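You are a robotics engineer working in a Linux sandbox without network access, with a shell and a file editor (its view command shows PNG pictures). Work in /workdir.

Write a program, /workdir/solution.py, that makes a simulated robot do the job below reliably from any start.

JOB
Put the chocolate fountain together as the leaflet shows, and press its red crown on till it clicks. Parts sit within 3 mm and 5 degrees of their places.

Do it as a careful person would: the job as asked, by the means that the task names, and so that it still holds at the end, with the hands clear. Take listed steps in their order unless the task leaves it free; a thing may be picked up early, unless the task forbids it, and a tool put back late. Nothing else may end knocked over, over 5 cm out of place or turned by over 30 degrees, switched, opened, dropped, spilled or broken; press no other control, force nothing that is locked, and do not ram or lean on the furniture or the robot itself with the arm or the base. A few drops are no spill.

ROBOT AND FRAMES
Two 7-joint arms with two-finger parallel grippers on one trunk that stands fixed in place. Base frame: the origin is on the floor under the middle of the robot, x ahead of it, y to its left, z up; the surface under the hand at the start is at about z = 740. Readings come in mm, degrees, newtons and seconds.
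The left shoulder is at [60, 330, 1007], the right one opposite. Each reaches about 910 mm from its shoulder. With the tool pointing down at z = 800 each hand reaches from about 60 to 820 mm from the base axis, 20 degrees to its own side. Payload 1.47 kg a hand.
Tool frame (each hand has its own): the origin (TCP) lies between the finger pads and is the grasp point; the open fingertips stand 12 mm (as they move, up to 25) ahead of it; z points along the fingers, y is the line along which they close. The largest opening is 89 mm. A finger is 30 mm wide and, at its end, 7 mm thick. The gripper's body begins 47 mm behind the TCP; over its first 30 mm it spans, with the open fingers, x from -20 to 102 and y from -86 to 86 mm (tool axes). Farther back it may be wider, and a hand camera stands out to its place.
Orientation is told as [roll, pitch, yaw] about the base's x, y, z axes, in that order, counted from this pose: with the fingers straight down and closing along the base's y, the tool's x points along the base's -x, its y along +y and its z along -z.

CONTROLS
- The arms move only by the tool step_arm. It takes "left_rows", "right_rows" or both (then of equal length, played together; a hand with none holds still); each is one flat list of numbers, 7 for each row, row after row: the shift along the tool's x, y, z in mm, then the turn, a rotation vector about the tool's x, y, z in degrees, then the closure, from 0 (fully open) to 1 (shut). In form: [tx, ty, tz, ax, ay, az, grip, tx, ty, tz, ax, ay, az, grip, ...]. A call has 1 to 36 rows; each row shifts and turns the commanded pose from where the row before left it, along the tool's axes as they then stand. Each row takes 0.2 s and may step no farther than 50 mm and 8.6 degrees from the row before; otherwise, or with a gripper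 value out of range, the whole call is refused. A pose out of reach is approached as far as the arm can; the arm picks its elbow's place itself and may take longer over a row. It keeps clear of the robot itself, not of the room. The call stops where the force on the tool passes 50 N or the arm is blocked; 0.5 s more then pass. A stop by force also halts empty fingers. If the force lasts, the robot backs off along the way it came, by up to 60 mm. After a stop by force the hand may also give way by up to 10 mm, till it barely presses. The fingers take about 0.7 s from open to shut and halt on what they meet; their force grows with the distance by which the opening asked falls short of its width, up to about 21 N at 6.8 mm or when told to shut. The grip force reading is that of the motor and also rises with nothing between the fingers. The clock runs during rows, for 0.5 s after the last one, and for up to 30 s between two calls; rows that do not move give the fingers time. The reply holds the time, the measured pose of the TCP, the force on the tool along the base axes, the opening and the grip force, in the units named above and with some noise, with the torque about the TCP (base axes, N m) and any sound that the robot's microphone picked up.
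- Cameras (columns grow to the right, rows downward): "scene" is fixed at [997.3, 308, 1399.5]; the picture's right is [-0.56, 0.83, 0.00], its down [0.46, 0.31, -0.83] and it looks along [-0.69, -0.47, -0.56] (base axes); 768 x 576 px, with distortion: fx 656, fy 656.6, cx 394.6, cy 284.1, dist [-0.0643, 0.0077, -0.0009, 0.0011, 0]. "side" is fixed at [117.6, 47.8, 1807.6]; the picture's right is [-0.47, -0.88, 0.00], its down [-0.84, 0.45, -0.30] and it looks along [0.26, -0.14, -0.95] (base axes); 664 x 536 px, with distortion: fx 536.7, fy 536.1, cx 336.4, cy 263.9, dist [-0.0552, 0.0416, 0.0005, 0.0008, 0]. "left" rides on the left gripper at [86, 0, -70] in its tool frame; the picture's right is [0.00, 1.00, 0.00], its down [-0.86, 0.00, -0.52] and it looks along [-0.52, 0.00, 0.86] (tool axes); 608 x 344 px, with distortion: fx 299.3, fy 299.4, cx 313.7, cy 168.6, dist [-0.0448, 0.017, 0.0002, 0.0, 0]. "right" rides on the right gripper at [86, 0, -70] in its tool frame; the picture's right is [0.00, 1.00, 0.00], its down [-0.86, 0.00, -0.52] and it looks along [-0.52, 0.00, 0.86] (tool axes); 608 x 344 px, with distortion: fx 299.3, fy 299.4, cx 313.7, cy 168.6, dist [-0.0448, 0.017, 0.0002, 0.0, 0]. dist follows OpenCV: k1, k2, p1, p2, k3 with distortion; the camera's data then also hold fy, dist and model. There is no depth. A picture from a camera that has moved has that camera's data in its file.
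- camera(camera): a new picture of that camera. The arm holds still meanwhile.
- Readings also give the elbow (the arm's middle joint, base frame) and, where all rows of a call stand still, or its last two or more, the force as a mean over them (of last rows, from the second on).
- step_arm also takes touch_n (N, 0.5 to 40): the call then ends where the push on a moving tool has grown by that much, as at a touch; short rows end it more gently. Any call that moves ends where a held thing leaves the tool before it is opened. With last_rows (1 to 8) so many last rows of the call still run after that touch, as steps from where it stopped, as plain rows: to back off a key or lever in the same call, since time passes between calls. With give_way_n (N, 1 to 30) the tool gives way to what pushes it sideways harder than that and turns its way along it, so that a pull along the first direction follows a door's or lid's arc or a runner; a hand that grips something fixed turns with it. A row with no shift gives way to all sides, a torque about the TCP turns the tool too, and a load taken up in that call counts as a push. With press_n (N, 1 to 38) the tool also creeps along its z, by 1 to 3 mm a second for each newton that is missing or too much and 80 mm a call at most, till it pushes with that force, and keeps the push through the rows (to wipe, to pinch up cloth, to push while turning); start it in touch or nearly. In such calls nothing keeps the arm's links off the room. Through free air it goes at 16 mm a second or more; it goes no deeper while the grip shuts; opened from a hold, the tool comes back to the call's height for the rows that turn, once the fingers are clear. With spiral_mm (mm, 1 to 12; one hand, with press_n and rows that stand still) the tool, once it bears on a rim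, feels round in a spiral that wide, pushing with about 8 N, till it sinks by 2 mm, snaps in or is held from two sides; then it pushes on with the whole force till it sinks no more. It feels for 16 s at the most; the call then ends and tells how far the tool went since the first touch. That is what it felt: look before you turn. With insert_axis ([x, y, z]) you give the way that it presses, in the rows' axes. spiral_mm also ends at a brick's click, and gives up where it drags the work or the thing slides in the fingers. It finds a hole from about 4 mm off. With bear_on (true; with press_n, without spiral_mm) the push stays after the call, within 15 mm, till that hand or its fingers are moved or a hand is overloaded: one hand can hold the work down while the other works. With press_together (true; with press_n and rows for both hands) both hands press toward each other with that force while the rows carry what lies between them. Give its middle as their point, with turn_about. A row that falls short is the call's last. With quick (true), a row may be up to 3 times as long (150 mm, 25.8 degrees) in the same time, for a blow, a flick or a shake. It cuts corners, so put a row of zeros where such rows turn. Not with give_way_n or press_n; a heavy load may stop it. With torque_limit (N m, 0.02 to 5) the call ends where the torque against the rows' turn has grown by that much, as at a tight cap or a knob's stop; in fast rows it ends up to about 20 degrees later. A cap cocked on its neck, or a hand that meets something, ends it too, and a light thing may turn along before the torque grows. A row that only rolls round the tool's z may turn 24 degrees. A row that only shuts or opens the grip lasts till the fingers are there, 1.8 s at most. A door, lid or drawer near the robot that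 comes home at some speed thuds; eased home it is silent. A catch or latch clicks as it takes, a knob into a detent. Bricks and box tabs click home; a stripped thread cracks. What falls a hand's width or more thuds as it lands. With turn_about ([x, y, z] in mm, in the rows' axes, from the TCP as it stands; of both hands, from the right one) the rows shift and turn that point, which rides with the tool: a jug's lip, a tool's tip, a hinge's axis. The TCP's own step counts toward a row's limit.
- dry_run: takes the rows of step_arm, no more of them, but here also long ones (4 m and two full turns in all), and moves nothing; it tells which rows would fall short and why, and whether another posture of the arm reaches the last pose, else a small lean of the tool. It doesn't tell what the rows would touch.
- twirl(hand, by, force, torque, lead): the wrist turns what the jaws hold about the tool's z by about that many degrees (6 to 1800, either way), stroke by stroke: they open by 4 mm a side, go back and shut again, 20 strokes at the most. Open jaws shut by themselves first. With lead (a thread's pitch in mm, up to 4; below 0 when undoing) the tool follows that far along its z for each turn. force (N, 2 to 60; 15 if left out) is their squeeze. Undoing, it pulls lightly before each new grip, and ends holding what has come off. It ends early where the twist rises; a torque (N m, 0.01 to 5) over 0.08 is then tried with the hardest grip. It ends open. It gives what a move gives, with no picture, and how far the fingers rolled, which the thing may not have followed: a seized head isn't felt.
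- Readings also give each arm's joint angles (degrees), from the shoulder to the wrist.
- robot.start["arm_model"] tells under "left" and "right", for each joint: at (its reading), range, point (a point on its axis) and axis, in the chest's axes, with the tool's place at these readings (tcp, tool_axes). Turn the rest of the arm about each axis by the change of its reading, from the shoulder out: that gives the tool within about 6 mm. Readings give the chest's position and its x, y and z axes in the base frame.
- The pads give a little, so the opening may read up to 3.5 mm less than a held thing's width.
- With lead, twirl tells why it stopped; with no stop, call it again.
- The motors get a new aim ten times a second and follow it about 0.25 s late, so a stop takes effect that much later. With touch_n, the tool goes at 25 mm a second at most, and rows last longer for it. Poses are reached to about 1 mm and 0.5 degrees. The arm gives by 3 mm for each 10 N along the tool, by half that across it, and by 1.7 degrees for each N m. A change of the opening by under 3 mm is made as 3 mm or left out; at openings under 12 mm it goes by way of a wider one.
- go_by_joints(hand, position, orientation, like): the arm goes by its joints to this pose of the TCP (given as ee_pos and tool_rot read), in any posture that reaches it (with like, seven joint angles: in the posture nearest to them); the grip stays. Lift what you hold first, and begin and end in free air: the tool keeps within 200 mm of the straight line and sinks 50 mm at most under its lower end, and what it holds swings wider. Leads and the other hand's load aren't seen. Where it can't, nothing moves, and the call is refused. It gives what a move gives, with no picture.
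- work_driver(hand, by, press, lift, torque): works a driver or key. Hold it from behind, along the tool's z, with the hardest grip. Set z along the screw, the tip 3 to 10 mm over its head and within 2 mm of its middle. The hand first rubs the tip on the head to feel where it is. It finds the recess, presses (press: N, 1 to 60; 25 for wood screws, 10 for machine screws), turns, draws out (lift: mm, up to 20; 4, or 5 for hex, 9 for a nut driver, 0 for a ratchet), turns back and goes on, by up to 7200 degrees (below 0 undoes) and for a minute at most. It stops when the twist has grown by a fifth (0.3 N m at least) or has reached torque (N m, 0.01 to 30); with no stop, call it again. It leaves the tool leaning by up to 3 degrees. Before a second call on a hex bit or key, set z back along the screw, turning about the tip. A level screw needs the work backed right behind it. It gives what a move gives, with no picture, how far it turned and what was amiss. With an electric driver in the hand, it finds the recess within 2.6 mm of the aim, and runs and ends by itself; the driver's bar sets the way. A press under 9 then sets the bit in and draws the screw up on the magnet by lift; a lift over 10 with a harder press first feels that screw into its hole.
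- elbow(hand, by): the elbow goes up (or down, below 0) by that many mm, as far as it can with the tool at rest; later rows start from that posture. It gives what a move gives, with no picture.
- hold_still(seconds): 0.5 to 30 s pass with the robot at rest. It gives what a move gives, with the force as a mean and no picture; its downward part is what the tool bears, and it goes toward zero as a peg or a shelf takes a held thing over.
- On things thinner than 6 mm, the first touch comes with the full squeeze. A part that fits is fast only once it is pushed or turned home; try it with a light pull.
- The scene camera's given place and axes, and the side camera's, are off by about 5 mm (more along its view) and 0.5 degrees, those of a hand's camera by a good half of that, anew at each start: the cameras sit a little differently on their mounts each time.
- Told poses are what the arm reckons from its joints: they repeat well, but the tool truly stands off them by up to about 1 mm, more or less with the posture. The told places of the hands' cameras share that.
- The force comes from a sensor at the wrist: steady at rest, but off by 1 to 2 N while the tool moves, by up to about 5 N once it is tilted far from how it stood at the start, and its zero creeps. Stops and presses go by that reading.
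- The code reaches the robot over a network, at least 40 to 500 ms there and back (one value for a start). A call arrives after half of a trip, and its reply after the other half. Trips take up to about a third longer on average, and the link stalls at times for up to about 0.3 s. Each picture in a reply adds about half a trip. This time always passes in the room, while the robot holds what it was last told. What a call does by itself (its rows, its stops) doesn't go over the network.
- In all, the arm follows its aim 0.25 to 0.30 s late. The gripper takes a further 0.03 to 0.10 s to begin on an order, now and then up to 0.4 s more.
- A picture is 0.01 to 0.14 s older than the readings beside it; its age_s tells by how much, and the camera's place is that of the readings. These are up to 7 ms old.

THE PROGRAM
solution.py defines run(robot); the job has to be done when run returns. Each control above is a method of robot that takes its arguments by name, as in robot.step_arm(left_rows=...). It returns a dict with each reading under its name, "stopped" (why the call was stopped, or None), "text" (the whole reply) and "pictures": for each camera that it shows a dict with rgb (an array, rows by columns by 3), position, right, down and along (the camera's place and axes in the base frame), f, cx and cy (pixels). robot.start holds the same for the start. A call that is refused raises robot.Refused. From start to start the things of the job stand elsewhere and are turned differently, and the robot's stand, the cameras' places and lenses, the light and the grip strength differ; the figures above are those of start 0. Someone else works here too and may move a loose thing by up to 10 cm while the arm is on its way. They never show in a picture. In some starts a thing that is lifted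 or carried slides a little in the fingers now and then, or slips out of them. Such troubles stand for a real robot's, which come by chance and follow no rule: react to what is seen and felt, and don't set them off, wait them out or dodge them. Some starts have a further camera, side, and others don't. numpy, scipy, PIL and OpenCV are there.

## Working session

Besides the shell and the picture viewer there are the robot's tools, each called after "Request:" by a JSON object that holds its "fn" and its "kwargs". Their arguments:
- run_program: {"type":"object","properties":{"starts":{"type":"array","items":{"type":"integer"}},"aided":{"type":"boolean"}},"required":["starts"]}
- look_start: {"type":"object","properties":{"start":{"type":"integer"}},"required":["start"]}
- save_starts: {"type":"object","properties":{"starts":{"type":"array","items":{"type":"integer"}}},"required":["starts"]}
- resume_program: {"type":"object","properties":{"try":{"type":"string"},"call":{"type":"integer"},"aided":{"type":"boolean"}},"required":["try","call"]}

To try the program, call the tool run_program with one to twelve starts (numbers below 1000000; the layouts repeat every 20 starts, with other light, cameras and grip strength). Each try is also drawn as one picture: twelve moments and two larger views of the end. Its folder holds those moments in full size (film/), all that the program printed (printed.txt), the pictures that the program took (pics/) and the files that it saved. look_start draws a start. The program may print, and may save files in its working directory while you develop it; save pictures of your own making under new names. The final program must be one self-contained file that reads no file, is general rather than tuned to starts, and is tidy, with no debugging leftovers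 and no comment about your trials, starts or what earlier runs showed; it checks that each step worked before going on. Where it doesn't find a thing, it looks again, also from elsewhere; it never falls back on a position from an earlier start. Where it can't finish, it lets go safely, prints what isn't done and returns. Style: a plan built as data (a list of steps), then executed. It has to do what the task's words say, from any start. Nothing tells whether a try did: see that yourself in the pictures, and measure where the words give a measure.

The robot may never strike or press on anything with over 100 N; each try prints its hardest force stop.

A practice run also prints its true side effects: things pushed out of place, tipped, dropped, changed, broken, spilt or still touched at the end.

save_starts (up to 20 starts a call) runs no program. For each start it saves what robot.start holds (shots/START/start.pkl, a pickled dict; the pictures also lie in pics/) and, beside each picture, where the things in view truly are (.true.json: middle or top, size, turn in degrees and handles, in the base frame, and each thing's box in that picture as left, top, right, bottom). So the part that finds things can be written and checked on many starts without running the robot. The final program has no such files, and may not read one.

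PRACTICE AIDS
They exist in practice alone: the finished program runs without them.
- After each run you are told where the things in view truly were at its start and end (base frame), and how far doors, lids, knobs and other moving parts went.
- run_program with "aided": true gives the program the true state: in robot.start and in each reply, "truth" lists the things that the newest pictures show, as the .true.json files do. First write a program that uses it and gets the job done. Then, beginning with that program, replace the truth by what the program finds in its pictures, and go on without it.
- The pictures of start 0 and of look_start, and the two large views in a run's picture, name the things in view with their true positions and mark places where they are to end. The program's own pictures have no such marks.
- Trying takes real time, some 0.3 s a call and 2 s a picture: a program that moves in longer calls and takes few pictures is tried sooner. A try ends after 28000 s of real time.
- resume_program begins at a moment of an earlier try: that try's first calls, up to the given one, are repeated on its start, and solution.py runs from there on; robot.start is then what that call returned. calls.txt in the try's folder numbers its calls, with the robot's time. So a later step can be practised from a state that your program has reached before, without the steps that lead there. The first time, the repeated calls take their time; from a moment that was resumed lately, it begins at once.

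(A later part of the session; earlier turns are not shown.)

```bash
cd /workdir; cat src/g_plan.py src/h_motion.py src/i_sight.py
```

```text
# -------------------------------------------------------------------------------------------------------- plan

@dataclass(frozen=True)
class Grasp:
    """A way to hold a part.

    tilt: of the tool from the vertical. cost: against other grasps. short: how far above its seat the part
    has to be let go, for the hand to stay off the tower.
    """
    tilt: float
    cost: float = 0.0
    short: float = 0.0


ANY_TILT = (Grasp(0), Grasp(15, 25), Grasp(30, 50), Grasp(45, 90))


@dataclass(frozen=True)
class Step:
    """One step of the job.

    fit, seat: the heights of the part's bottom over the table where its fit gets tight, and when it is home.
    width: between the fingers.
    floor: the height of the fingertips over the part's bottom. proud: how far above its seat it rests unpressed.
    sway: how far it is looked for turned in the fingers. nests: whether it goes into its bearer, and not over it.
    """
    action: str
    part: str
    onto: str
    fit: float
    seat: float
    width: float
    floor: float
    grasps: tuple = ANY_TILT
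    proud: float = 0.0
    sway: float = 15.0
    nests: bool = False

    def held(self, grasp):
        """The part's pose in the tool's frame."""
        sine, cosine = np.sin(np.radians(grasp.tilt)), np.cos(np.radians(grasp.tilt))
        up, ahead = np.array([-sine, 0, -cosine]), np.array([-cosine, 0, sine])
        corner = np.array([PAD_HALF_WIDTH, 0, fingertip(self.width)])
        inset = PAD_HALF_WIDTH * (1 - grasp.tilt / 45) ** 2
        return Pose(corner + inset * ahead - self.floor * up, np.array([ahead, np.cross(up, ahead), up]).T)

    @property
    def opening(self):
        return min(self.width + 26, FULL_OPENING)


PLAN = [
    Step("place", "basin", "base", fit=84, seat=62, width=25, floor=7, grasps=ANY_TILT[:3]),
    Step("place", "auger", "base", fit=99, seat=84, width=23.5, floor=114),
    Step("place", "tower", "basin", fit=84, seat=66, width=33.4, floor=130),
    Step("place", "large tier", "tower", fit=140, seat=108, width=53.6, floor=23,
         grasps=(Grasp(45), Grasp(0, 200, 42), Grasp(20, 220, 40))),
    Step("place", "middle tier", "tower", fit=175, seat=143, width=48, floor=20,
         grasps=(Grasp(0, 0, 8), Grasp(15, 25, 7), Grasp(30, 40), Grasp(45, 80))),
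    Step("place", "small tier", "tower", fit=212, seat=178, width=43.5, floor=17),
    Step("place", "crown", "tower", fit=226.5, seat=214, width=55.5, floor=14, proud=1.5),
    Step("press", "crown", "tower", fit=226.5, seat=214, width=46, floor=30),
    Step("place", "guide", "crown", fit=244.5, seat=230, width=15.6, floor=18, sway=0, nests=True),
]


# ------------------------------------------------------------------------------------------------------ motion

BEARINGS = np.arange(0.0, 360.0, 15.0)


class Setback(Exception):
    """Something that didn't work, and can be tried afresh."""


class NoWay(Setback):
    """An arm can't get where it should."""


class Motion:
    """The robot's readings, moves and pictures. orders: the tools' commanded poses, from which the rows count."""

    def __init__(self, robot):
        self.robot, self.state, self.room = robot, dict(robot.start), Room(robot.start)
        self.closure = {hand: float(np.clip(1 - self.opening(hand) / FULL_OPENING, 0, 1)) for hand in HANDS}
        self.mounts = dict.fromkeys([*HANDS, "scene", "side"], ORIGIN)
        self.orders = {hand: self.tool(hand) for hand in HANDS}
        self.load = dict.fromkeys(HANDS)
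        self.clicks = 0

    def call(self, control, **arguments):
        """Runs a control; returns why it was stopped, if it was."""
        reply = getattr(self.robot, control)(**arguments)
        self.state.update(reply)
        self.room.joints = {hand: np.array(self.state[f"{hand}_joint angles"]) for hand in HANDS}
        self.clicks += bool(re.search(r"heard:.*(snap|click)", reply["text"]))
        return reply["stopped"]

    def note_order(self, hand, pose):
        """Blends the pose that was asked for, None after a stop, with the measured one, which moves in small steps."""
        tool = self.tool(hand)
        trusted = pose and length(pose.p - tool.p) < 1.6
        self.orders[hand] = pose.shifted(0.35 * (tool.p - pose.p)) if trusted else tool

    def tool(self, hand):
        R = Rotation.from_euler("xyz", self.state[f"{hand}_tool_rot"], degrees=True).as_matrix()
        return Pose(np.array(self.state[f"{hand}_ee_pos"], float), R @ TOOL_DOWN)

    def opening(self, hand):
        return self.state[f"{hand}_gripper_width"]

    def force(self, hand):
        return np.array(self.state[f"{hand}_contact_force"], float)

    def view(self, camera):
        """The newest picture of a camera."""
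        picture, arms = self.state["pictures"][camera], [self.room.arm_balls(hand) for hand in HANDS if hand != camera]
        if camera in HANDS:
            return View(camera, picture, arms, self.mounts, self.tool(camera).p, self.opening(camera))
        return View(camera, picture, arms, self.mounts)

    def look(self, camera):
        self.call("camera", camera=camera)
        return self.view(camera)

    def play(self, hand, rows, **options):
        flat = [float(number) for row in rows for number in (*row, self.closure[hand])]
        return self.call("step_arm", **{f"{hand}_rows": flat}, **options)

    def grip(self, hand, opening):
        self.closure[hand] = float(np.clip(1 - opening / FULL_OPENING, 0, 1))
        self.play(hand, np.zeros((2, 6)))

    def move(self, hand, goal, stride=20.0, **options):
        """Moves the tool on a straight line; returns why it was stopped, if it was."""
        way, stopped = self.orders[hand].inverse() @ goal, None
        twist = turn_vector(way.R)
        count = int(max(length(way.p) / stride, length(twist) / 5)) + 1
        shifts = way.p @ turn(np.outer(np.arange(count), twist / count)) / count
        for rows in np.array_split(np.hstack([shifts, np.tile(twist / count, (count, 1))]), (count + 35) // 36):
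            stopped = stopped or self.play(hand, rows, **options)
        self.note_order(hand, None if stopped else goal)
        return stopped

    def tool_balls(self, hand):
        balls, load = hand_balls(self.opening(hand)), self.load[hand]
        if load is None:
            return balls
        carried = load.shape.balls()
        return np.vstack([balls, np.column_stack([load.pose.outward(carried[:, :3]), carried[:, 3]])])

    def travel(self, hand, choices, goals):
        """Goes by the joints to one of the goals, in the best posture that can be reached; returns which goal."""
        arm, load = self.room.arms[hand], self.load[hand]
        for _, which, postures in choices[:3] + choices[3:60:8]:
            way = self.room.route(hand, postures[0], self.tool_balls(hand), load and load.pose.axis)
            if way is None:
                continue
            stops = []
            for start, end in zip([self.room.joints[hand]] + way, way):
                count = max(np.abs(end - start).max() / 60, length(arm.tool(end).p - arm.tool(start).p) / 50 if load else 0)
                stops += list(np.linspace(start, end, int(count) + 2)[1:])
            try:
                for joints in stops:
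                    pose = goals[which] if joints is stops[-1] else arm.tool(joints)
                    angles = Rotation.from_matrix(pose.R @ TOOL_DOWN).as_euler("xyz", degrees=True)
                    stopped = self.call("go_by_joints", hand=hand, position=pose.p.tolist(),
                                        orientation=angles.tolist(), like=joints.tolist())
                    self.note_order(hand, None if stopped else pose)
                    if stopped:
                        raise Setback(f"the {hand} arm was {stopped}")
            except self.robot.Refused:
                continue
            return which
        raise NoWay(f"the {hand} arm finds no free way")

    def look_at(self, hand, point, distance, bearing=None, tilt=0.0, avoid=None):
        """Takes a picture of a point from about that distance, bearing and tilt of the tool."""
        bearings, tilts, distances = grid(BEARINGS, [0, 15, 30, 45], [distance, 1.2 * distance]).T
        R = about_vertical(bearings) @ turn(np.outer(tilts, [0, -1, 0])) @ TOOL_DOWN
        goals = Pose(point - R @ CAMERA.p - distances[:, None] * (R @ CAMERA.axis), R)
        costs = np.abs(tilts - tilt) + 100 * (distances / distance - 1)
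        if bearing is not None:
            costs += np.abs((bearings - bearing + 180) % 360 - 180)
        self.travel(hand, self.room.postures(hand, [goals], self.tool_balls(hand), (), costs, 20, avoid), goals)
        return self.look(hand)


# ------------------------------------------------------------------------------------------------------ finding

FOUND = 0.3
LIKELY = 0.24
GONE = 0.2
LEVEL = [20, 20, 0, 0, 0, 0]
SURVEY = [(480, 260, 90, 440), (480, 230, 0, 460), (500, 60, -90, 440)]
CLOSE_LOOKS = [(230, 20, 0), (250, -90, 30)]
LOOSE_PARTS = ["base", "basin", "large tier", "middle tier", "small tier", "crown", "guide", "tower", "auger"]


def find_wall(views):
    """The wall's y, from where the table's wood ends on the right; None if that isn't in sight."""
    ys, xs = np.arange(-900, -330, 2.0), np.arange(300, 900, 10.0)
    points, evidence = grid(ys, xs, [TABLE_Z])[:, [1, 0, 2]], np.zeros(len(ys))
    for view in views:
        wood, seen = (layer.reshape(len(ys), -1) for layer in view.sample(view.colour["wood"], points))
        step = ndimage.convolve1d(wood, np.repeat([1, -1], 15) / 15, axis=0)
        evidence += np.sum(step * ndimage.minimum_filter1d(seen, 30, axis=0), 1)
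    return ys[evidence.argmax()] - WALL_GAP if evidence.max() > 12 else None


def stances(name, spot):
    """The ways in which a thing may stand at a spot; each is a list of bodies."""
    standing = upright(*spot[:2])
    if name == "leaflet":
        return [[Body(name, Pose(standing.p, R))] for R in about_vertical(span(21, 3.0))]
    if name == "auger":
        return [[Body(name, Pose(standing.p + SHAPES["peg"].bulk[0, 2] * UP, R)), Body("peg", standing)]
                for R in about_vertical(np.arange(0.0, 360.0, 72.0))]
    return [[Body(name, standing)]]


def freedom(bodies, spreads):
    """Lets the bodies move as one; a screw may also turn about its axis."""
    spin = 30 if bodies[0].shape is SHAPES["auger"] else 3 if bodies[0].shape is SHAPES["leaflet"] else 0
    return bodies, Pose(bodies[0].pose.p, np.eye(3)), np.add(spreads, [0, 0, 0, 0, 0, spin])


class Sight(Motion):
    """Finds the things and keeps track of them.

    stack: the parts of the fountain that are in place. lost: the names of things that have to be looked for.
    """

    def __init__(self, robot):
        super().__init__(robot)
        self.bodies, self.stack, self.lost = self.room.bodies, [], set()

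    def others(self, bodies):
        names = self.lost | {body.name for body in bodies}
        held = [Body(load.name, self.tool(hand) @ load.pose) for hand, load in self.load.items() if load]
        return [body for body in [*self.bodies.values(), *held] if body.name not in names]

    def together(self, name):
        """The thing, and what it stands on or bears."""
        body, peg = self.bodies[name], self.bodies.get("peg")
        if body in self.stack:
            return self.stack
        return [body, peg] if peg and name == "auger" and length(body.pose.p - peg.pose.p) < 15 else [body]

    def search(self, views, choices, reach, slack=0.0):
        """The choice of bodies, shifted within reach, that best matches the views, and its score."""
        sharpness = max(view.sharpness(choices[0][0].middle) for view in views)
        step = np.clip(2.7 / sharpness, 1.0, 5.0) * (2 if choices[0][0].name == "leaflet" else 1)
        others = self.others(choices[0])
        results = [seek(views, bodies, others, reach, step, slack) for bodies in choices]
        best = max(range(len(choices)), key=lambda k: results[k][1])
        return [Body(body.name, body.pose.shifted(results[best][0])) for body in choices[best]], results[best][1]

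    def overview(self, hand):
        """Pictures of that hand's side of the table."""
        side, views = self.room.arms[hand].side, []
        for x, y, bearing, distance in SURVEY:
            with suppress(Setback):
                point = np.array([x, self.room.middle + side * y, TABLE_Z])
                views.append(self.look_at(hand, point, distance, side * bearing))
        return views

    def survey(self):
        """Finds the wall and all things on the table, and how each hand's camera sits on its mount."""
        room = self.room
        first = [self.view(camera) for camera in self.state["pictures"]]
        room.wall = find_wall(first) or room.wall
        with room.keeping_high():
            views = self.overview("left") + self.overview("right")
        room.wall = find_wall(views) or room.wall
        for name in ["leaflet"] + LOOSE_PARTS:
            x, reach = (800, (160, 260)) if name == "leaflet" else (560, (350, 450))
            bodies, score = self.search(views + first * (name == "leaflet"), stances(name, (x, room.middle)), reach, 8)
            self.note("survey", name, bodies[0].pose.p, score)
            self.bodies.update({body.name: body for body in bodies})
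            if score < LIKELY:
                self.lost.add(name)
        self.stack.append(self.bodies["base"])
        self.calibrate(views, (9, 7, 5, 4, 3, 2))
        for hand, arm in room.arms.items():
            for distance, bearing, tilt in CLOSE_LOOKS:
                self.find_lost(hand)
                with suppress(Setback):
                    views.append(self.look_at(hand, self.stack[0].middle, distance, arm.side * bearing, tilt))
                    self.check_table(views[-1])
            self.look_at(hand, self.stack[0].middle + 90 * UP, 380, -arm.side * 80, 30)
        scene = self.look("scene")
        shift = seek([scene], self.stack + self.others(self.stack), [], (30, 30), 2.5)[0]
        self.mounts["scene"] = Pose(-shift @ scene.told.R, np.eye(3))
        self.calibrate(views + [scene], (6, 5, 4, 3, 2, 2, 1.5, 1.5))

    def presence(self, view, bodies):
        """How well the view shows the bodies near their place; None if it doesn't show enough of that place."""
        if view.match(bodies, self.others(bodies))[1][0] < 0.35:
            return None
        return self.search([view], [bodies], (10, 10))[1]

    def check_table(self, view):
        """Notes the things that the view should show and doesn't."""
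        for name in set(LOOSE_PARTS) & set(self.bodies) - self.lost:
            bodies = self.together(name)
            if bodies[0].name == name and view.match(bodies, self.others(bodies))[1][0] > 0.7:
                self.note("check", name, self.bodies[name].pose.p, self.presence(view, bodies), length(view.camera.p - bodies[0].middle))
                if self.presence(view, bodies) < GONE:
                    self.lost.add(name)

    def calibrate(self, views, reaches):
        bodies = self.others([])
        sightings = [(view, body) for view in views for body in bodies if (self.presence(view, [body]) or 0) > GONE]
        leaflet = [body for body in bodies if body.name == "leaflet"]
        parts = [freedom([body], LEVEL) for body in bodies if body not in leaflet]
        fit([pair for pair in sightings if pair[1] not in leaflet], parts, leaflet, views, [*HANDS, "scene"], reaches)
        fit([(view, body) for view in views for body in leaflet], [freedom([body], LEVEL) for body in leaflet],
            bodies, reaches=(8, 6, 4, 3))

    def score(self, views, bodies, shifts=np.zeros((1, 3))):
        """How well the views show the shifted bodies; the sharper views count for more."""
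        scores, shares = np.swapaxes([view.match(bodies, self.others(bodies), shifts) for view in views], 0, 1)
        sharpness = np.array([view.sharpness(bodies[0].middle) for view in views])
        return sharpness @ (scores * shares) / (sharpness @ shares + 0.1 * sharpness.mean())

    def confirm(self, views, bodies, reach=10):
        """Corrects where the bodies stand, if the views show them within reach of there."""
        moved = self.search(views, [bodies], (reach, reach))[0]
        fit([(view, body) for view in views for body in moved], [freedom(moved, [4, 4, 0, 0, 0, 0])],
            self.others(bodies), views)
        self.note("confirm", bodies[0].name, moved[0].pose.p, self.score(views, moved)[0])
        if self.score(views, moved)[0] < FOUND:
            return False
        for body, found in zip(bodies, moved):
            body.pose = found.pose
        return True

    def find_lost(self, hand):
        """Looks for the things that aren't where they were, near there and then all over the table."""
        hands = [hand for hand in (hand, other_hand(hand)) if not self.load[hand]]
        for name in sorted(self.lost):
            views, spot = [], np.array([*self.bodies[name].pose.p[:2], TABLE_Z])
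            with self.room.keeping_high():
                for hand, bearing in product(hands, (None, 0, 90, -90)):
                    with suppress(Setback):
                        views.append(self.look_at(hand, spot, 400, bearing))
                        if self.recognise(views, name, spot, 160):
                            break
                else:
                    views += [view for hand in hands for view in self.overview(hand)]
                    if not (views and self.recognise(views, name, (560, self.room.middle), 450)):
                        raise Setback(f"the {name} can't be found")

    def recognise(self, views, name, spot, reach):
        choices = [self.stack] if name == "base" else stances(name, spot)
        bodies, score = self.search(views, choices, (reach, reach))
        self.note("again", name, bodies[0].pose.p, score)
        if score < FOUND or not self.confirm(views, bodies):
            return False
        for body in bodies:
            self.bodies.setdefault(body.name, body).pose = body.pose
        self.lost.remove(name)
        return True
```

```bash
cd /workdir; cat src/j_work.py; cat dev/chaos.py
```

```text
# ---------------------------------------------------------------------------------------------------- assembling

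HOVER = 100.0
LIFT = 70.0
ABOVE = 22.0
NEAR_AXIS = 60.0
PECKS = ring(0.3 * np.sqrt(np.arange(15)), 0, 2.4 * np.arange(15))
PRESSES = (12, 18, 26, 34)
TOLERANCE = 3.0
LEAN_TOLERANCE = 5.0
ATTEMPTS = 8


class Assembler(Sight):
    """Carries out the steps of the plan. hand, grasp: those of the step under way; origin: where its part stood."""

    def __init__(self, robot):
        super().__init__(robot)
        self.hand, self.grasp, self.origin = HANDS[0], None, None
        self.pressed = set()

    def note(self, *words):
        pass

    def on_axis(self, height):
        return np.array([*self.stack[0].pose.p[:2], TABLE_Z + height])

    def off_axis(self, point):
        return length((point - self.on_axis(0))[:2])

    def above(self, step, height):
        """The point at that height on the axis of the part that takes the step's part."""
        return np.array([*self.bodies[step.onto].pose.p[:2], TABLE_Z + height])

    @property
    def summit(self):
        """The height of the fountain so far."""
        return max(body.top[2] for body in self.stack) - TABLE_Z

    @property
    def held(self):
        """The pose of the part in the fingers."""
        return self.tool(self.hand) @ self.load[self.hand].pose

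    @property
    def height(self):
        return self.held.p[2] - TABLE_Z

    @staticmethod
    def tools_for(held, points, axis=UP):
        """The tool's poses, for each point one for each bearing, in which the held part has its bottom there."""
        points = np.atleast_2d(points)
        R = aligning(UP, axis) @ about_vertical(np.tile(BEARINGS, len(points)))
        return Pose(np.repeat(points, len(BEARINGS), 0), R) @ held.inverse()

    def picking(self, hand, step, grasp, avoid=None):
        pose = self.bodies[step.part].pose
        grips = self.tools_for(step.held(grasp), pose.p, pose.axis)
        track = [grips.shifted(-HOVER * grips.axis), grips, grips.shifted(LIFT * UP)]
        ignore = [step.part, "peg"] + [body.name for body in self.stack if pose.p[2] > TABLE_Z + 50]
        return self.room.postures(hand, track, hand_balls(step.opening), ignore, avoid=avoid), track[0]

    def placing(self, hand, step, grasp, held, avoid=None):
        heights = (self.summit + ABOVE, step.seat + grasp.short)
        track = [self.tools_for(held, self.on_axis(height)) for height in heights]
        ignore = [step.part] + [body.name for body in self.stack]
        return self.room.postures(hand, track, hand_balls(step.opening), ignore, avoid=avoid), track[0]

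    def choose(self, step):
        """The hand and grasp that suit both ends of the way best, and the arm's postures there."""
        best, across = (np.inf,), self.bodies[step.part].pose.p[1] - self.stack[0].pose.p[1]
        for grasp in step.grasps:
            for hand, arm in self.room.arms.items():
                cost = grasp.cost + max(-arm.side * across, 0) / 8
                picks = self.picking(hand, step, grasp, [])[0] if cost < best[0] else []
                places = self.placing(hand, step, grasp, step.held(grasp), [])[0] if picks else []
                if places and cost + picks[0][0] + places[0][0] < best[0]:
                    best = cost + picks[0][0] + places[0][0], hand, grasp, np.vstack([picks[0][2], places[0][2]])
        if len(best) == 1:
            raise Setback(f"no hand can bring the {step.part} to the fountain")
        return best[1:]

    def stand_by(self, avoid):
        """Puts the idle hand where it sees the fountain and is out of the other's way."""
        room, hand, point = self.room, other_hand(self.hand), self.on_axis(140)
        sight = (self.tool(hand) @ CAMERA).inward(point)
        clear = room.gaps(hand, room.joints[hand][None], self.tool_balls(hand), avoid=avoid)[0]
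        if clear.min() < 10 or length(sight[:2]) > 0.25 * sight[2] or not 300 < sight[2] < 520:
            self.look_at(hand, point, 380, -room.arms[hand].side * 80, 30, np.vstack([avoid, room.joints[self.hand]]))

    def pick(self, step):
        hand, body = self.hand, self.bodies[step.part]
        self.grip(hand, step.opening)
        which = self.travel(hand, *self.picking(hand, step, self.grasp))
        for back, stride, touch_n in ((25, 20, 8), (0, 4, 5), (0, 2, 5)):
            view = self.look(hand)
            if not self.confirm([view], self.together(step.part)):
                self.lost.add(step.part)
            self.check_table(view)
            if self.lost:
                raise Setback(f"the {min(self.lost)} isn't where it was")
            goal = self.tools_for(step.held(self.grasp), body.pose.p, body.pose.axis)[which]
            if self.move(hand, goal.shifted(-back * goal.axis), stride, touch_n=touch_n):
                self.lost.add(step.part)
                raise Setback(f"the hand met something on its way to the {step.part}")
        self.note("at grip", goal.p - self.tool(hand).p)
        self.grip(hand, 0)
        self.note("closed", self.opening(hand), self.force(hand))
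        if abs(self.opening(hand) - step.width) > 3.5:
            self.lost.add(step.part)
            raise Setback(f"the fingers didn't get the {step.part}")
        if self.off_axis(body.pose.p) > NEAR_AXIS:
            self.origin = body.pose.p
        pose, self.clicks = self.tool(hand).inverse() @ self.bodies.pop(step.part).pose, 0
        self.load[hand] = Body(step.part, Pose(pose.p * [1, 0, 1], pose.R))
        self.rise()
        self.see_load(step, [self.look(hand)])

    def rise(self):
        """Lifts the hand clear of the table's things, and what it holds off the fountain."""
        tool, height = self.tool(self.hand), LIFT
        if self.off_axis(tool.p) < NEAR_AXIS:
            lowest = self.held.p[2] if self.load[self.hand] else tool.p[2] - 35
            height = max(TABLE_Z + self.summit + ABOVE - lowest, 30 if self.load[self.hand] else LIFT)
        for _ in range(2):
            if not self.move(self.hand, tool.shifted(height * UP), 8):
                break

    def holds(self, step):
        return self.load[self.hand] is not None and abs(self.opening(self.hand) - step.width) < 5

    def check_held(self, step):
        if not self.holds(step):
            raise Setback(f"the {step.part} has left the fingers")

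    def look_around(self):
        """Pictures from the working hand and, from two sides, of the fountain."""
        return [self.look(camera) for camera in (self.hand, other_hand(self.hand), "scene")]

    def find_stack(self, views):
        """Corrects where the stack stands by a fine search, which the double edges of rims can't mislead."""
        shifts = grid(span(7, 0.7), span(7, 0.7), [0])
        for part in self.stack:
            part.pose = Pose(self.on_axis(part.pose.p[2] - TABLE_Z), part.pose.R)
        scores = self.score(views, self.stack, shifts) - 0.002 * length(shifts)
        self.note("find stack", scores.max(), shifts[scores.argmax()])
        if scores.max() < LIKELY:
            self.lost.add("base")
            raise Setback("the fountain isn't where it was")
        for part in self.stack:
            part.pose = part.pose.shifted(shifts[scores.argmax()])

    def fit_with_stack(self, views, body, its_freedom, free_views):
        """Measures a part and the stack together, so that the cameras' own errors cancel."""
        freedoms = [its_freedom, freedom(self.stack, [2, 2, 0, 0, 0, 0])]
        freedoms += [freedom(self.stack[k:], [0.4, 0.4, 0, 0, 0, 0]) for k in range(1, len(self.stack))]
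        fit(list(product(views, [body, *self.stack])), freedoms, self.others([body]), free_views,
            reaches=(3, 2, 2, 1.5, 1.5, 1.5))

    def see_load(self, step, views):
        """Measures how the part sits in the fingers and, given more views than the hand's own, the stack."""
        self.check_held(step)
        load, tool = self.load[self.hand], views[0].tool
        pads = tool.shifted(10 * tool.axis)
        level, down = grid(span(8, 1.0), span(14, 1.0)).T
        slides = np.outer(level, unit(np.cross(tool.R[:, 1], UP))) - np.outer(down, UP)
        best = (-np.inf,)
        for pivot in span(step.sway, 3.0):
            pose = pads @ Pose(np.zeros(3), turn([0, pivot, 0])) @ pads.inverse() @ tool @ load.pose
            score = self.score(views, [Body(load.name, pose)], slides)
            score -= 0.01 * np.abs(level) + 0.005 * (np.abs(down) + abs(pivot))
            best = max(best, (score.max(), pose.shifted(slides[score.argmax()])), key=lambda pair: pair[0])
        body = Body(load.name, best[1])
        in_fingers = [body], pads, [2, 0.15, 2, 0.3, step.sway / 5, 0.3]
        fit([(views[0], body)], [in_fingers], self.others([body]))
        self.note("slide", load.name, body.pose.p - self.held.p)
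        load.pose = tool.inverse() @ body.pose
        if views[1:]:
            self.find_stack(views)
            self.fit_with_stack(views, body, in_fingers, views[1:])
            load.pose = tool.inverse() @ body.pose
            self.note("stack", step.onto, self.bodies[step.onto].pose.p, [view.offset for view in views[1:]])
        self.note("load", load.name, best[0], body.pose.lean)

    def bring(self, point, stride=1.5, touch_n=4):
        """Moves the held part's bottom to the point, upright; tells whether it got there without a touch."""
        held, R = self.load[self.hand].pose, self.orders[self.hand].R
        R = aligning(R @ held.axis, UP) @ R
        return not self.move(self.hand, Pose(point - R @ held.p, R), stride, touch_n=touch_n)

    def push(self, force):
        down = self.tool(self.hand).R.T @ -UP
        self.play(self.hand, np.zeros((8, 6)), press_n=force, insert_axis=down.tolist())
        self.note_order(self.hand, None)

    def wrench(self):
        """The force on the held part, and the torque about its bottom in N mm."""
        force, torque = self.force(self.hand), np.array(self.state[f"{self.hand}_torque"])
        return np.array([force, 1000 * torque - np.cross(self.held.p - self.tool(self.hand).p, force)])

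    def feel(self, step, free):
        """Rests the caught part on what it has met; what is felt then tells which way it has to go."""
        self.push(3)
        force, torque = (self.wrench() - free) * [1, 1, 0]
        self.note("feel", force, np.cross(UP, torque), self.height)
        if length(force) > 1.5:
            return unit(force)
        return unit(np.cross(UP, torque)) * (-1 if step.nests else 1) * (length(torque) > 25)

    def lower(self, step, depth):
        """Lets the part down to the depth. Where it catches, it is tried again a little to the side that is felt.

        Once well on its bearer, a part that keeps sticking in the hand slides home better by itself.
        """
        gate, aside = step.fit, np.zeros(3)
        self.bring(self.above(step, self.summit + 10), 3)
        self.play(self.hand, np.zeros((3, 6)))
        free = self.wrench()
        if gate < self.summit - 20:
            if not self.bring(self.above(step, gate + 10)):
                gate = self.height
            self.see_load(step, self.look_around())
        for count, peck in enumerate(PECKS, 1):
            self.bring(self.above(step, gate + 3) + aside + peck, 3)
            self.note("gate", self.held.p - self.above(step, gate), aside + peck)
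            if self.bring(self.above(step, gate - 4) + aside + peck, 0.5, 2) and self.height < gate - 1.5:
                self.bring(self.above(step, depth - 2) + aside + peck)
            self.check_held(step)
            if self.height > depth + 2.5 and abs(self.height - gate) > 2.5:
                self.see_load(step, self.look_around())
            self.note("lower", self.held.p - self.above(step, depth), self.force(self.hand))
            if self.height < depth + 2.5 or count > 3 and self.height < step.fit - 5:
                return
            aside, gate = aside + 0.6 * self.feel(step, free), self.height
            self.move(self.hand, self.tool(self.hand).shifted(3 * UP))
            if count % 5 == 0:
                self.move(self.hand, self.tool(self.hand).shifted(12 * UP), 3, touch_n=4)
                self.see_load(step, self.look_around())
                aside = np.zeros(3)
        raise Setback(f"the {step.part} won't go down")

    def release(self, step):
        pose = self.held
        self.grip(self.hand, step.opening)
        self.load[self.hand], self.bodies[step.part] = None, Body(step.part, pose)
        self.rise()

    def inspect(self, step):
        """Measures where the part has come to rest; it is one of the stack if that is its seat."""
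        body, views = self.bodies[step.part], self.look_around()
        self.stack[:] = [part for part in self.stack if part is not body]
        self.find_stack(views)
        body.pose = Pose(self.on_axis(step.seat), aligning(body.pose.axis, UP) @ body.pose.R)
        heights = np.outer(np.arange(-3, self.summit - step.seat + 3), UP)
        body.pose = body.pose.shifted(heights[np.argmax(self.score(views, [body], heights) - 0.001 * heights[:, 2])])
        self.fit_with_stack(views, body, freedom([body], [2, 2, 3, 2, 2, 0]), views)
        self.note("seated", step.part, body.pose.p - self.on_axis(step.seat), body.pose.lean, self.score(views, [body])[0])
        if self.score(views, [body])[0] < LIKELY:
            self.lost.add(step.part)
            raise Setback(f"the {step.part} isn't on the fountain")
        if length(body.pose.p - self.above(step, step.seat + step.proud)) > TOLERANCE or body.pose.lean > LEAN_TOLERANCE:
            raise Setback(f"the {step.part} doesn't sit right")
        body.pose = Pose(self.on_axis(step.seat), aligning(body.pose.axis, UP) @ body.pose.R)
        self.stack.append(body)

    def carry_low(self, step):
        """Takes the held part low over the table to a free spot beside the fountain, and from there up and over it."""
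        hand, radius = self.hand, SHAPES[step.part].radius
        spots = self.on_axis(LIFT + 10) + ring(self.stack[0].shape.radius + radius + 30, 0, np.radians(BEARINGS))
        costs = length(spots - self.held.p) / 4 + 60 * (spots[:, 0] < 270)
        for body in self.bodies.values():
            if body not in self.stack and body.name != "leaflet":
                costs += 30 * ramp(length((spots - body.middle)[:, :2]) - body.shape.radius - radius, 10, -20)
        over, home = (np.tile(self.on_axis(height), (len(spots), 1))
                      for height in (self.summit + ABOVE, step.seat + self.grasp.short))
        beside = spots * [1, 1, 0] + over * UP
        stages = [spots, (spots + beside) / 2, *np.linspace(beside, over, 5), home]
        track = [self.tools_for(self.load[hand].pose, points) for points in stages]
        balls = np.vstack([hand_balls(step.opening), self.tool_balls(hand)])
        ways = self.room.postures(hand, track, balls, [part.name for part in self.stack],
                                  np.repeat(costs, len(BEARINGS)), margin=12)
        self.note("carry", ways[0][0] if ways else None, self.off_axis(self.held.p))
        which = self.travel(hand, ways, track[0])
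        if self.move(hand, track[2][which]) or self.move(hand, track[-2][which]):
            raise Setback(f"the {step.part} didn't get over the fountain")

    def carry(self, step):
        """Brings the held part over the fountain, by the low way where there is one."""
        if self.height < self.summit:
            with suppress(NoWay):
                return self.carry_low(step)
        self.travel(self.hand, *self.placing(self.hand, step, self.grasp, self.load[self.hand].pose))

    def place(self, step):
        if not self.holds(step):
            self.hand, self.grasp, postures = self.choose(step)
            self.note("choose", step.part, self.hand, self.grasp.tilt)
            self.stand_by(postures)
            self.pick(step)
        self.carry(step)
        self.see_load(step, self.look_around())
        self.lower(step, step.seat + step.proud + self.grasp.short)
        if self.off_axis(self.held.p) > 1:
            self.bring(self.on_axis(self.height + 0.5), 1, 3)
        self.release(step)
        self.inspect(step)

    def press(self, step):
        """Presses on the part's rim with the fingertips, harder each time, till it clicks."""
        hand, held = self.hand, step.held(self.grasp)
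        self.grip(hand, step.width)
        which = self.travel(hand, *self.placing(hand, step, self.grasp, held))
        self.find_stack(self.look_around())
        self.move(hand, self.tools_for(held, self.on_axis(step.seat + 10))[which], 6, touch_n=4)
        self.move(hand, self.tools_for(held, self.on_axis(step.seat - 2))[which], 2, touch_n=3)
        for force in PRESSES:
            if not self.clicks:
                self.push(force)
            self.note("press", force, (self.tool(hand) @ held).p - self.on_axis(step.seat), self.force(hand), self.clicks)
        self.rise()
        self.inspect(step)
        if not self.clicks:
            raise Setback(f"the {step.part} didn't click")
        self.pressed.add(step.part)

    def set_down(self, step):
        """Puts the held part back where it stood."""
        hand = self.hand
        track = [self.tools_for(self.load[hand].pose, self.origin + height * UP) for height in (LIFT, 0)]
        self.travel(hand, self.room.postures(hand, track, hand_balls(step.opening), ["peg"]), track[0])
        for peck in PECKS:
            self.bring(self.origin + peck + 20 * UP, 4, 8)
            self.bring(self.origin + peck - 8 * UP)
            if not self.holds(step) or self.held.p[2] < self.origin[2] + 8:
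                break
        self.release(step)

    def recover(self, step):
        """Gets the hand clear after a setback. A part that it still holds is put back, to be gripped afresh."""
        self.play(self.hand, np.zeros((3, 6)))
        if self.holds(step):
            self.rise()
            if not self.lost:
                self.set_down(step)
        elif self.load[self.hand]:
            self.note("slipped", step.part, self.held.p)
            self.release(step)
            if self.off_axis(self.bodies[step.part].pose.p) < NEAR_AXIS:
                self.inspect(step)
            else:
                self.lost.add(step.part)
        else:
            self.grip(self.hand, step.opening)
            self.rise()

    def is_done(self, step):
        return self.bodies.get(step.part) in self.stack and (step.action == "place" or step.part in self.pressed)

    def pending(self, plan):
        return [step for step in plan if not self.is_done(step)]

    def carry_out(self, plan):
        """Works at the first step that isn't done, till none is left."""
        actions, attempts = {"place": self.place, "press": self.press}, dict.fromkeys(plan, 0)
        while self.pending(plan):
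            step = self.pending(plan)[0]
            attempts[step] += 1
            if attempts[step] > ATTEMPTS:
                raise Setback(f"{ATTEMPTS} attempts to {step.action} the {step.part} have failed")
            try:
                self.find_lost(self.hand)
                actions[step.action](step)
            except Setback as setback:
                print(f"Trying again: {setback}.")
                with suppress(Setback):
                    self.recover(step)

    def withdraw(self, plan):
        """Puts down what the hand may still hold, and takes it away from the fountain."""
        hand = self.hand
        with suppress(Setback, self.robot.Refused):
            if self.load[hand]:
                self.set_down(self.pending(plan)[0])
            if self.stack:
                self.look_at(hand, self.on_axis(140), 380, self.room.arms[hand].side * -80, 30)
def run(robot):
    a=Debug(robot); a.check_table=lambda v:None; cases=[]
    rng=np.random.default_rng(int(abs(robot.start['left_ee_pos'][0]*10)+abs(robot.start['right_ee_pos'][1]*1000)))
    try:
        a.survey()
        S={s.part:s for s in PLAN if s.action=='place'}
        for name in ['auger','tower','large tier','basin','middle tier','crown']:
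            step=S[name]
            try:
                for n,b in a.bodies.items():
                    t=a.truth.get(n)
                    if t and n not in('leaflet',) and t['tilt']<2 and t['foot_top_z'][0]<752 and length(b.pose.p[:2]-t['centre'][:2])>3: b.pose=Pose(np.r_[t['centre'][:2],b.pose.p[2]],b.pose.R)
                if a.truth[name]['tilt']>2: continue
                a.lost.clear()
                a.hand,a.grasp,post=a.choose(step); a.stand_by(post); a.pick(step); h=a.hand
                d=ring(1,0,rng.uniform(0,6.28))
                if name in('auger','tower'):
                    R=turn(np.cross(UP,d)*(8 if name=='auger' else 28))@a.tool(h).R
                    a.move(h,Pose(a.held.p+(rng.uniform(0,20)*d if name=='auger' else 0)-25*UP-R@a.load[h].pose.p,R))
                else:
                    near=[b for b in a.bodies.values() if b.name not in('leaflet','peg','auger','tower') and (b.name!='base' or name in('basin','crown'))]
                    b=min(near,key=lambda b:length(b.middle-a.held.p)+rng.uniform(0,100))
                    p=b.pose.p+d*rng.uniform(.3,.85)*(b.shape.radius+SHAPES[name].radius); p[2]=max(810,b.top[2]+25)
                    T=[a.tools_for(a.load[h].pose,p)]
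                    a.travel(h,a.room.postures(h,T,a.tool_balls(h)),T[0])
                spot=np.r_[a.held.p[:2],740]; a.grip(h,89); a.load[h]=None; a.move(h,a.tool(h).shifted(70*UP))
                first=a.n; a.room.floor=740+110
                for bearing in (0,90,-90,180):
                    with suppress(Setback): a.look_at(h,spot,330,bearing,15)
                a.room.floor=740
                t=a.truth[name]; print(name,t['centre'],'tilt',t['tilt'],'foot',t['foot_top_z'][0],'from',round(length(spot[:2]-t['centre'][:2])))
                cases.append((name,spot,first,a.n,dict(a.truth),{n:PP(b.pose) for n,b in a.bodies.items()})); a.note('case',name,spot)
            except Setback as e:
                print(name,e); a.grip(a.hand,89); a.load[a.hand]=None; a.rise()
    except Exception: a.say('!'+traceback.format_exc()[-600:])
    a.save(); pickle.dump(cases,open('cases.pkl','wb'))
_say=Debug.say
Debug.say=lambda self,s:_say(self,s.lstrip('!') if 'MOVED' in s or 'heard' in s else s)
```

```bash
cd /workdir; cat dev/off.py dev/runlog.py dev/vis.py dev/n.sh dev/mkr.py dev/ed.py; ls runs | tail -8
```

```text
# an Assembler restored from a snapshot, without a robot
from vis import *
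def restore(run,n):
    log,marks=pickle.load(open(f'/workdir/runs/{run}/log.pkl','rb')); snap=pickle.load(open(f'/workdir/runs/{run}/snaps.pkl','rb'))[n]
    st=dict(log[0][1]); st.update(snap['state']); a=Assembler(Fake(st))
    a.bodies.update({k:Body(k,Pose(*p)) for k,p in snap['bodies'].items()}); a.stack[:]=[a.bodies[k] for k in snap['stack']]
    a.mounts.update({h:Pose(*p) for h,p in snap['mounts'].items()}); a.room.wall=snap['wall']; a.hand=snap['hand']; a.grasp=snap['grasp'] and Grasp(*snap['grasp'])
    a.load={h:b and Body(b[0],Pose(*b[1])) for h,b in snap['load'].items()}; a.lost=set(snap['lost']); a.origin=snap['origin']
    return a
from vis import *
def runlog(d):
    log,marks=pickle.load(open(glob.glob(f'/workdir/runs/{d}*/log.pkl')[0],'rb'))
    m=Motion(Fake(log[0][1])); V=[None]
    P=lambda p:Pose(*p)
    M=[(i,w,{n:Body(n,P(p)) for n,p in B.items()},{h:b and Body(b[0],P(b[1])) for h,b in Ld.items()},{h:P(p) for h,p in Mo.items()}) for i,w,B,Ld,Mo in marks]
    m.mounts.update(M[-1][4])
    class R:
        ns=[(st['n'],c) for c,st in log[1:]]
        motion=m; marks=M; raw=log
        def view(s,n,cam=None):
            c,st=[(c,st) for c,st in log[1:] if st['n']==n and cam in(None,c)][0]
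            st=dict(st); p=dict(st['pictures'][c]); p['rgb']=cv2.imdecode(p['rgb'],1); st['pictures']={c:p}
            m.state=st; m.room.joints={h:np.array(st[h+'_joint angles']) for h in HANDS}; v=m.view(c); v.n=n; v.name=c; v.st=st; return v
        def at(s,n):
            k=[i for i,(c,st) in enumerate(log) if i and st['n']==n][-1]+1
            return ([mk for mk in M if mk[0]==k] or [mk for mk in M if mk[0]>k][:1] or M)[-1]
        def bodies(s,n):
            mk=s.at(n); v=s.view(n); B=dict(mk[2])
            for h,b in mk[3].items():
                if b: B[b.name]=Body(b.name,m.tool(h)@b.pose)
            return B
    return R()
import sys; sys.path.insert(0,'/workdir/dev'); sys.path.insert(0,'/workdir')
from sol import *
import sol, pickle, json, glob, time
np.set_printoptions(precision=2,suppress=True,linewidth=170)
NAMES={'fountain base':'base','fountain basin':'basin','fountain auger':'auger','fountain tower':'tower','large fountain tier':'large tier','middle fountain tier':'middle tier','small fountain tier':'small tier','auger guide':'guide','fountain crown':'crown','drying peg':'peg'}
LEAF={3:(832,-175,-80),8:(888,-199,-94),11:(850,-174,-100)}
def L(f): return pickle.load(open(f+'.pkl','rb'))
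def truebodies(T):
    B={NAMES[n]:Body(NAMES[n],Pose(np.array([*t['centre'][:2],t['foot_top_z'][0]],float),turn([0,0,t['yaw']]))) for n,t in T.items() if n in NAMES}
    if 'fountain leaflet' in T: t=T['fountain leaflet']; B['leaflet']=Body('leaflet',Pose(np.array([*t['centre'][:2],740.]),turn([0,0,t['yaw']+90])))
    return B
def layout(s):
    from tools_common import truth
    B=truebodies(truth(s%20))
    if s%20 in LEAF: x,y,a=LEAF[s%20]; B['leaflet']=Body('leaflet',Pose(np.array([x,y,740.]),turn([0,0,a+90])))
    if 'peg' not in B: B['peg']=Body('peg',upright(*B['auger'].pose.p[:2]))
    return B
class Fake:
    class Refused(Exception): pass
    def __init__(s,start): s.start=start
def replay(start,log):
    m=Motion(Fake(start)); V=[]
    for c,st in log:
        m.state=st; m.room.joints={h:np.array(st[h+'_joint angles']) for h in HANDS}; V.append(m.view(c)); V[-1].name=c
    return m,V
def surveyed(f):
    log,_=pickle.load(open(f,'rb')); return replay(log[0][1],log)
def overlay(v,bodies,others=(),sc=3,box=None,size=None,gamma=0.7):
    pts=[v.project(v.edges(b,[*bodies,*others],4)[0]) for b in bodies]
    al=np.vstack(pts) if pts else np.zeros((0,2)); al=al[v.inside(al)]
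    if box is None:
        if len(al)==0: al=np.array([[0,0],v.size])
        c=(al.min(0)+al.max(0))/2; h=(al.max(0)-al.min(0)).max()/2+8; box=(c[0]-h,c[1]-h,c[0]+h,c[1]+h)
    if size: sc=size/(box[2]-box[0])
    M=np.array([[sc,0,-box[0]*sc],[0,sc,-box[1]*sc]])
    im=cv2.warpAffine((255*(np.clip(v.rgb,0,255)/255)**gamma).astype(np.uint8)[:,:,::-1],M,(int(round((box[2]-box[0])*sc)),int(round((box[3]-box[1])*sc))),flags=cv2.INTER_CUBIC)
    im=np.ascontiguousarray(im)
    for k,p in enumerate(pts):
        for u in p[v.inside(p)]: cv2.circle(im,tuple(int(x*8) for x in (u-box[:2])*sc),8 if sc>1.5 else 4,[(0,255,0),(255,255,0),(255,0,255),(0,255,255)][k%4],-1,cv2.LINE_AA,3)
    return im
def full(v,bodies,others=(),w=608): return cv2.resize(overlay(v,bodies,others,box=(0,0,*v.size),size=w),(w,w*344//608))
def sheet(ims,out,cols=4):
    ims=list(ims)
    while len(ims)%cols: ims.append(ims[0]*0)
    cv2.imwrite(out,np.vstack([np.hstack(ims[i:i+cols]) for i in range(0,len(ims),cols)]))
def newmounts(): return dict.fromkeys(HANDS,ORIGIN)
def oldview(f,m):
    p=L(f[:-4]); st=p['st']; h=min(HANDS,key=lambda h:abs(np.linalg.norm(p['position']-st[h+'_ee_pos'])-111))
    v=View(p,[(np.array([[0,0,-5000.]]),np.array([1.]))],h,np.array(st[h+'_ee_pos']),st[h+'_gripper_width'],m); v.name=f; return v
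#!/bin/bash
# notes of a run between call numbers, filtered
grep -v ' survey \| check ' /workdir/runs/$1/notes.txt | awk -v a=${2:-0} -v b=${3:-9999} '{n=$1; sub("!","",n)} n+0>=a && n+0<=b' | grep -E "${4:-.}" | cut -c1-140
import sys,pickle,base64,glob,subprocess
run,n,script=sys.argv[1],int(sys.argv[2]),sys.argv[3]
S=pickle.load(open(f'/workdir/runs/{run}/snaps.pkl','rb'))
snap=S[n]
subprocess.run(['bash','/workdir/dev/mk2.sh','dev/dbg.py'])
open('/workdir/solution.py','a').write(f"\nimport base64\nSNAP=pickle.loads(base64.b64decode({base64.b64encode(pickle.dumps(snap))!r}))\n"+open(script).read())
import os
def sub(f,a,b,n=1):
    f=os.path.join('/workdir/src',f); s=open(f).read(); assert a in s,(f,a); open(f,'w').write(s.replace(a,b) if n==0 else s.replace(a,b,n))
029_start44
029_start46
030_start42
031_start41
031_start46
031_start49
031_start50
031_start51
```

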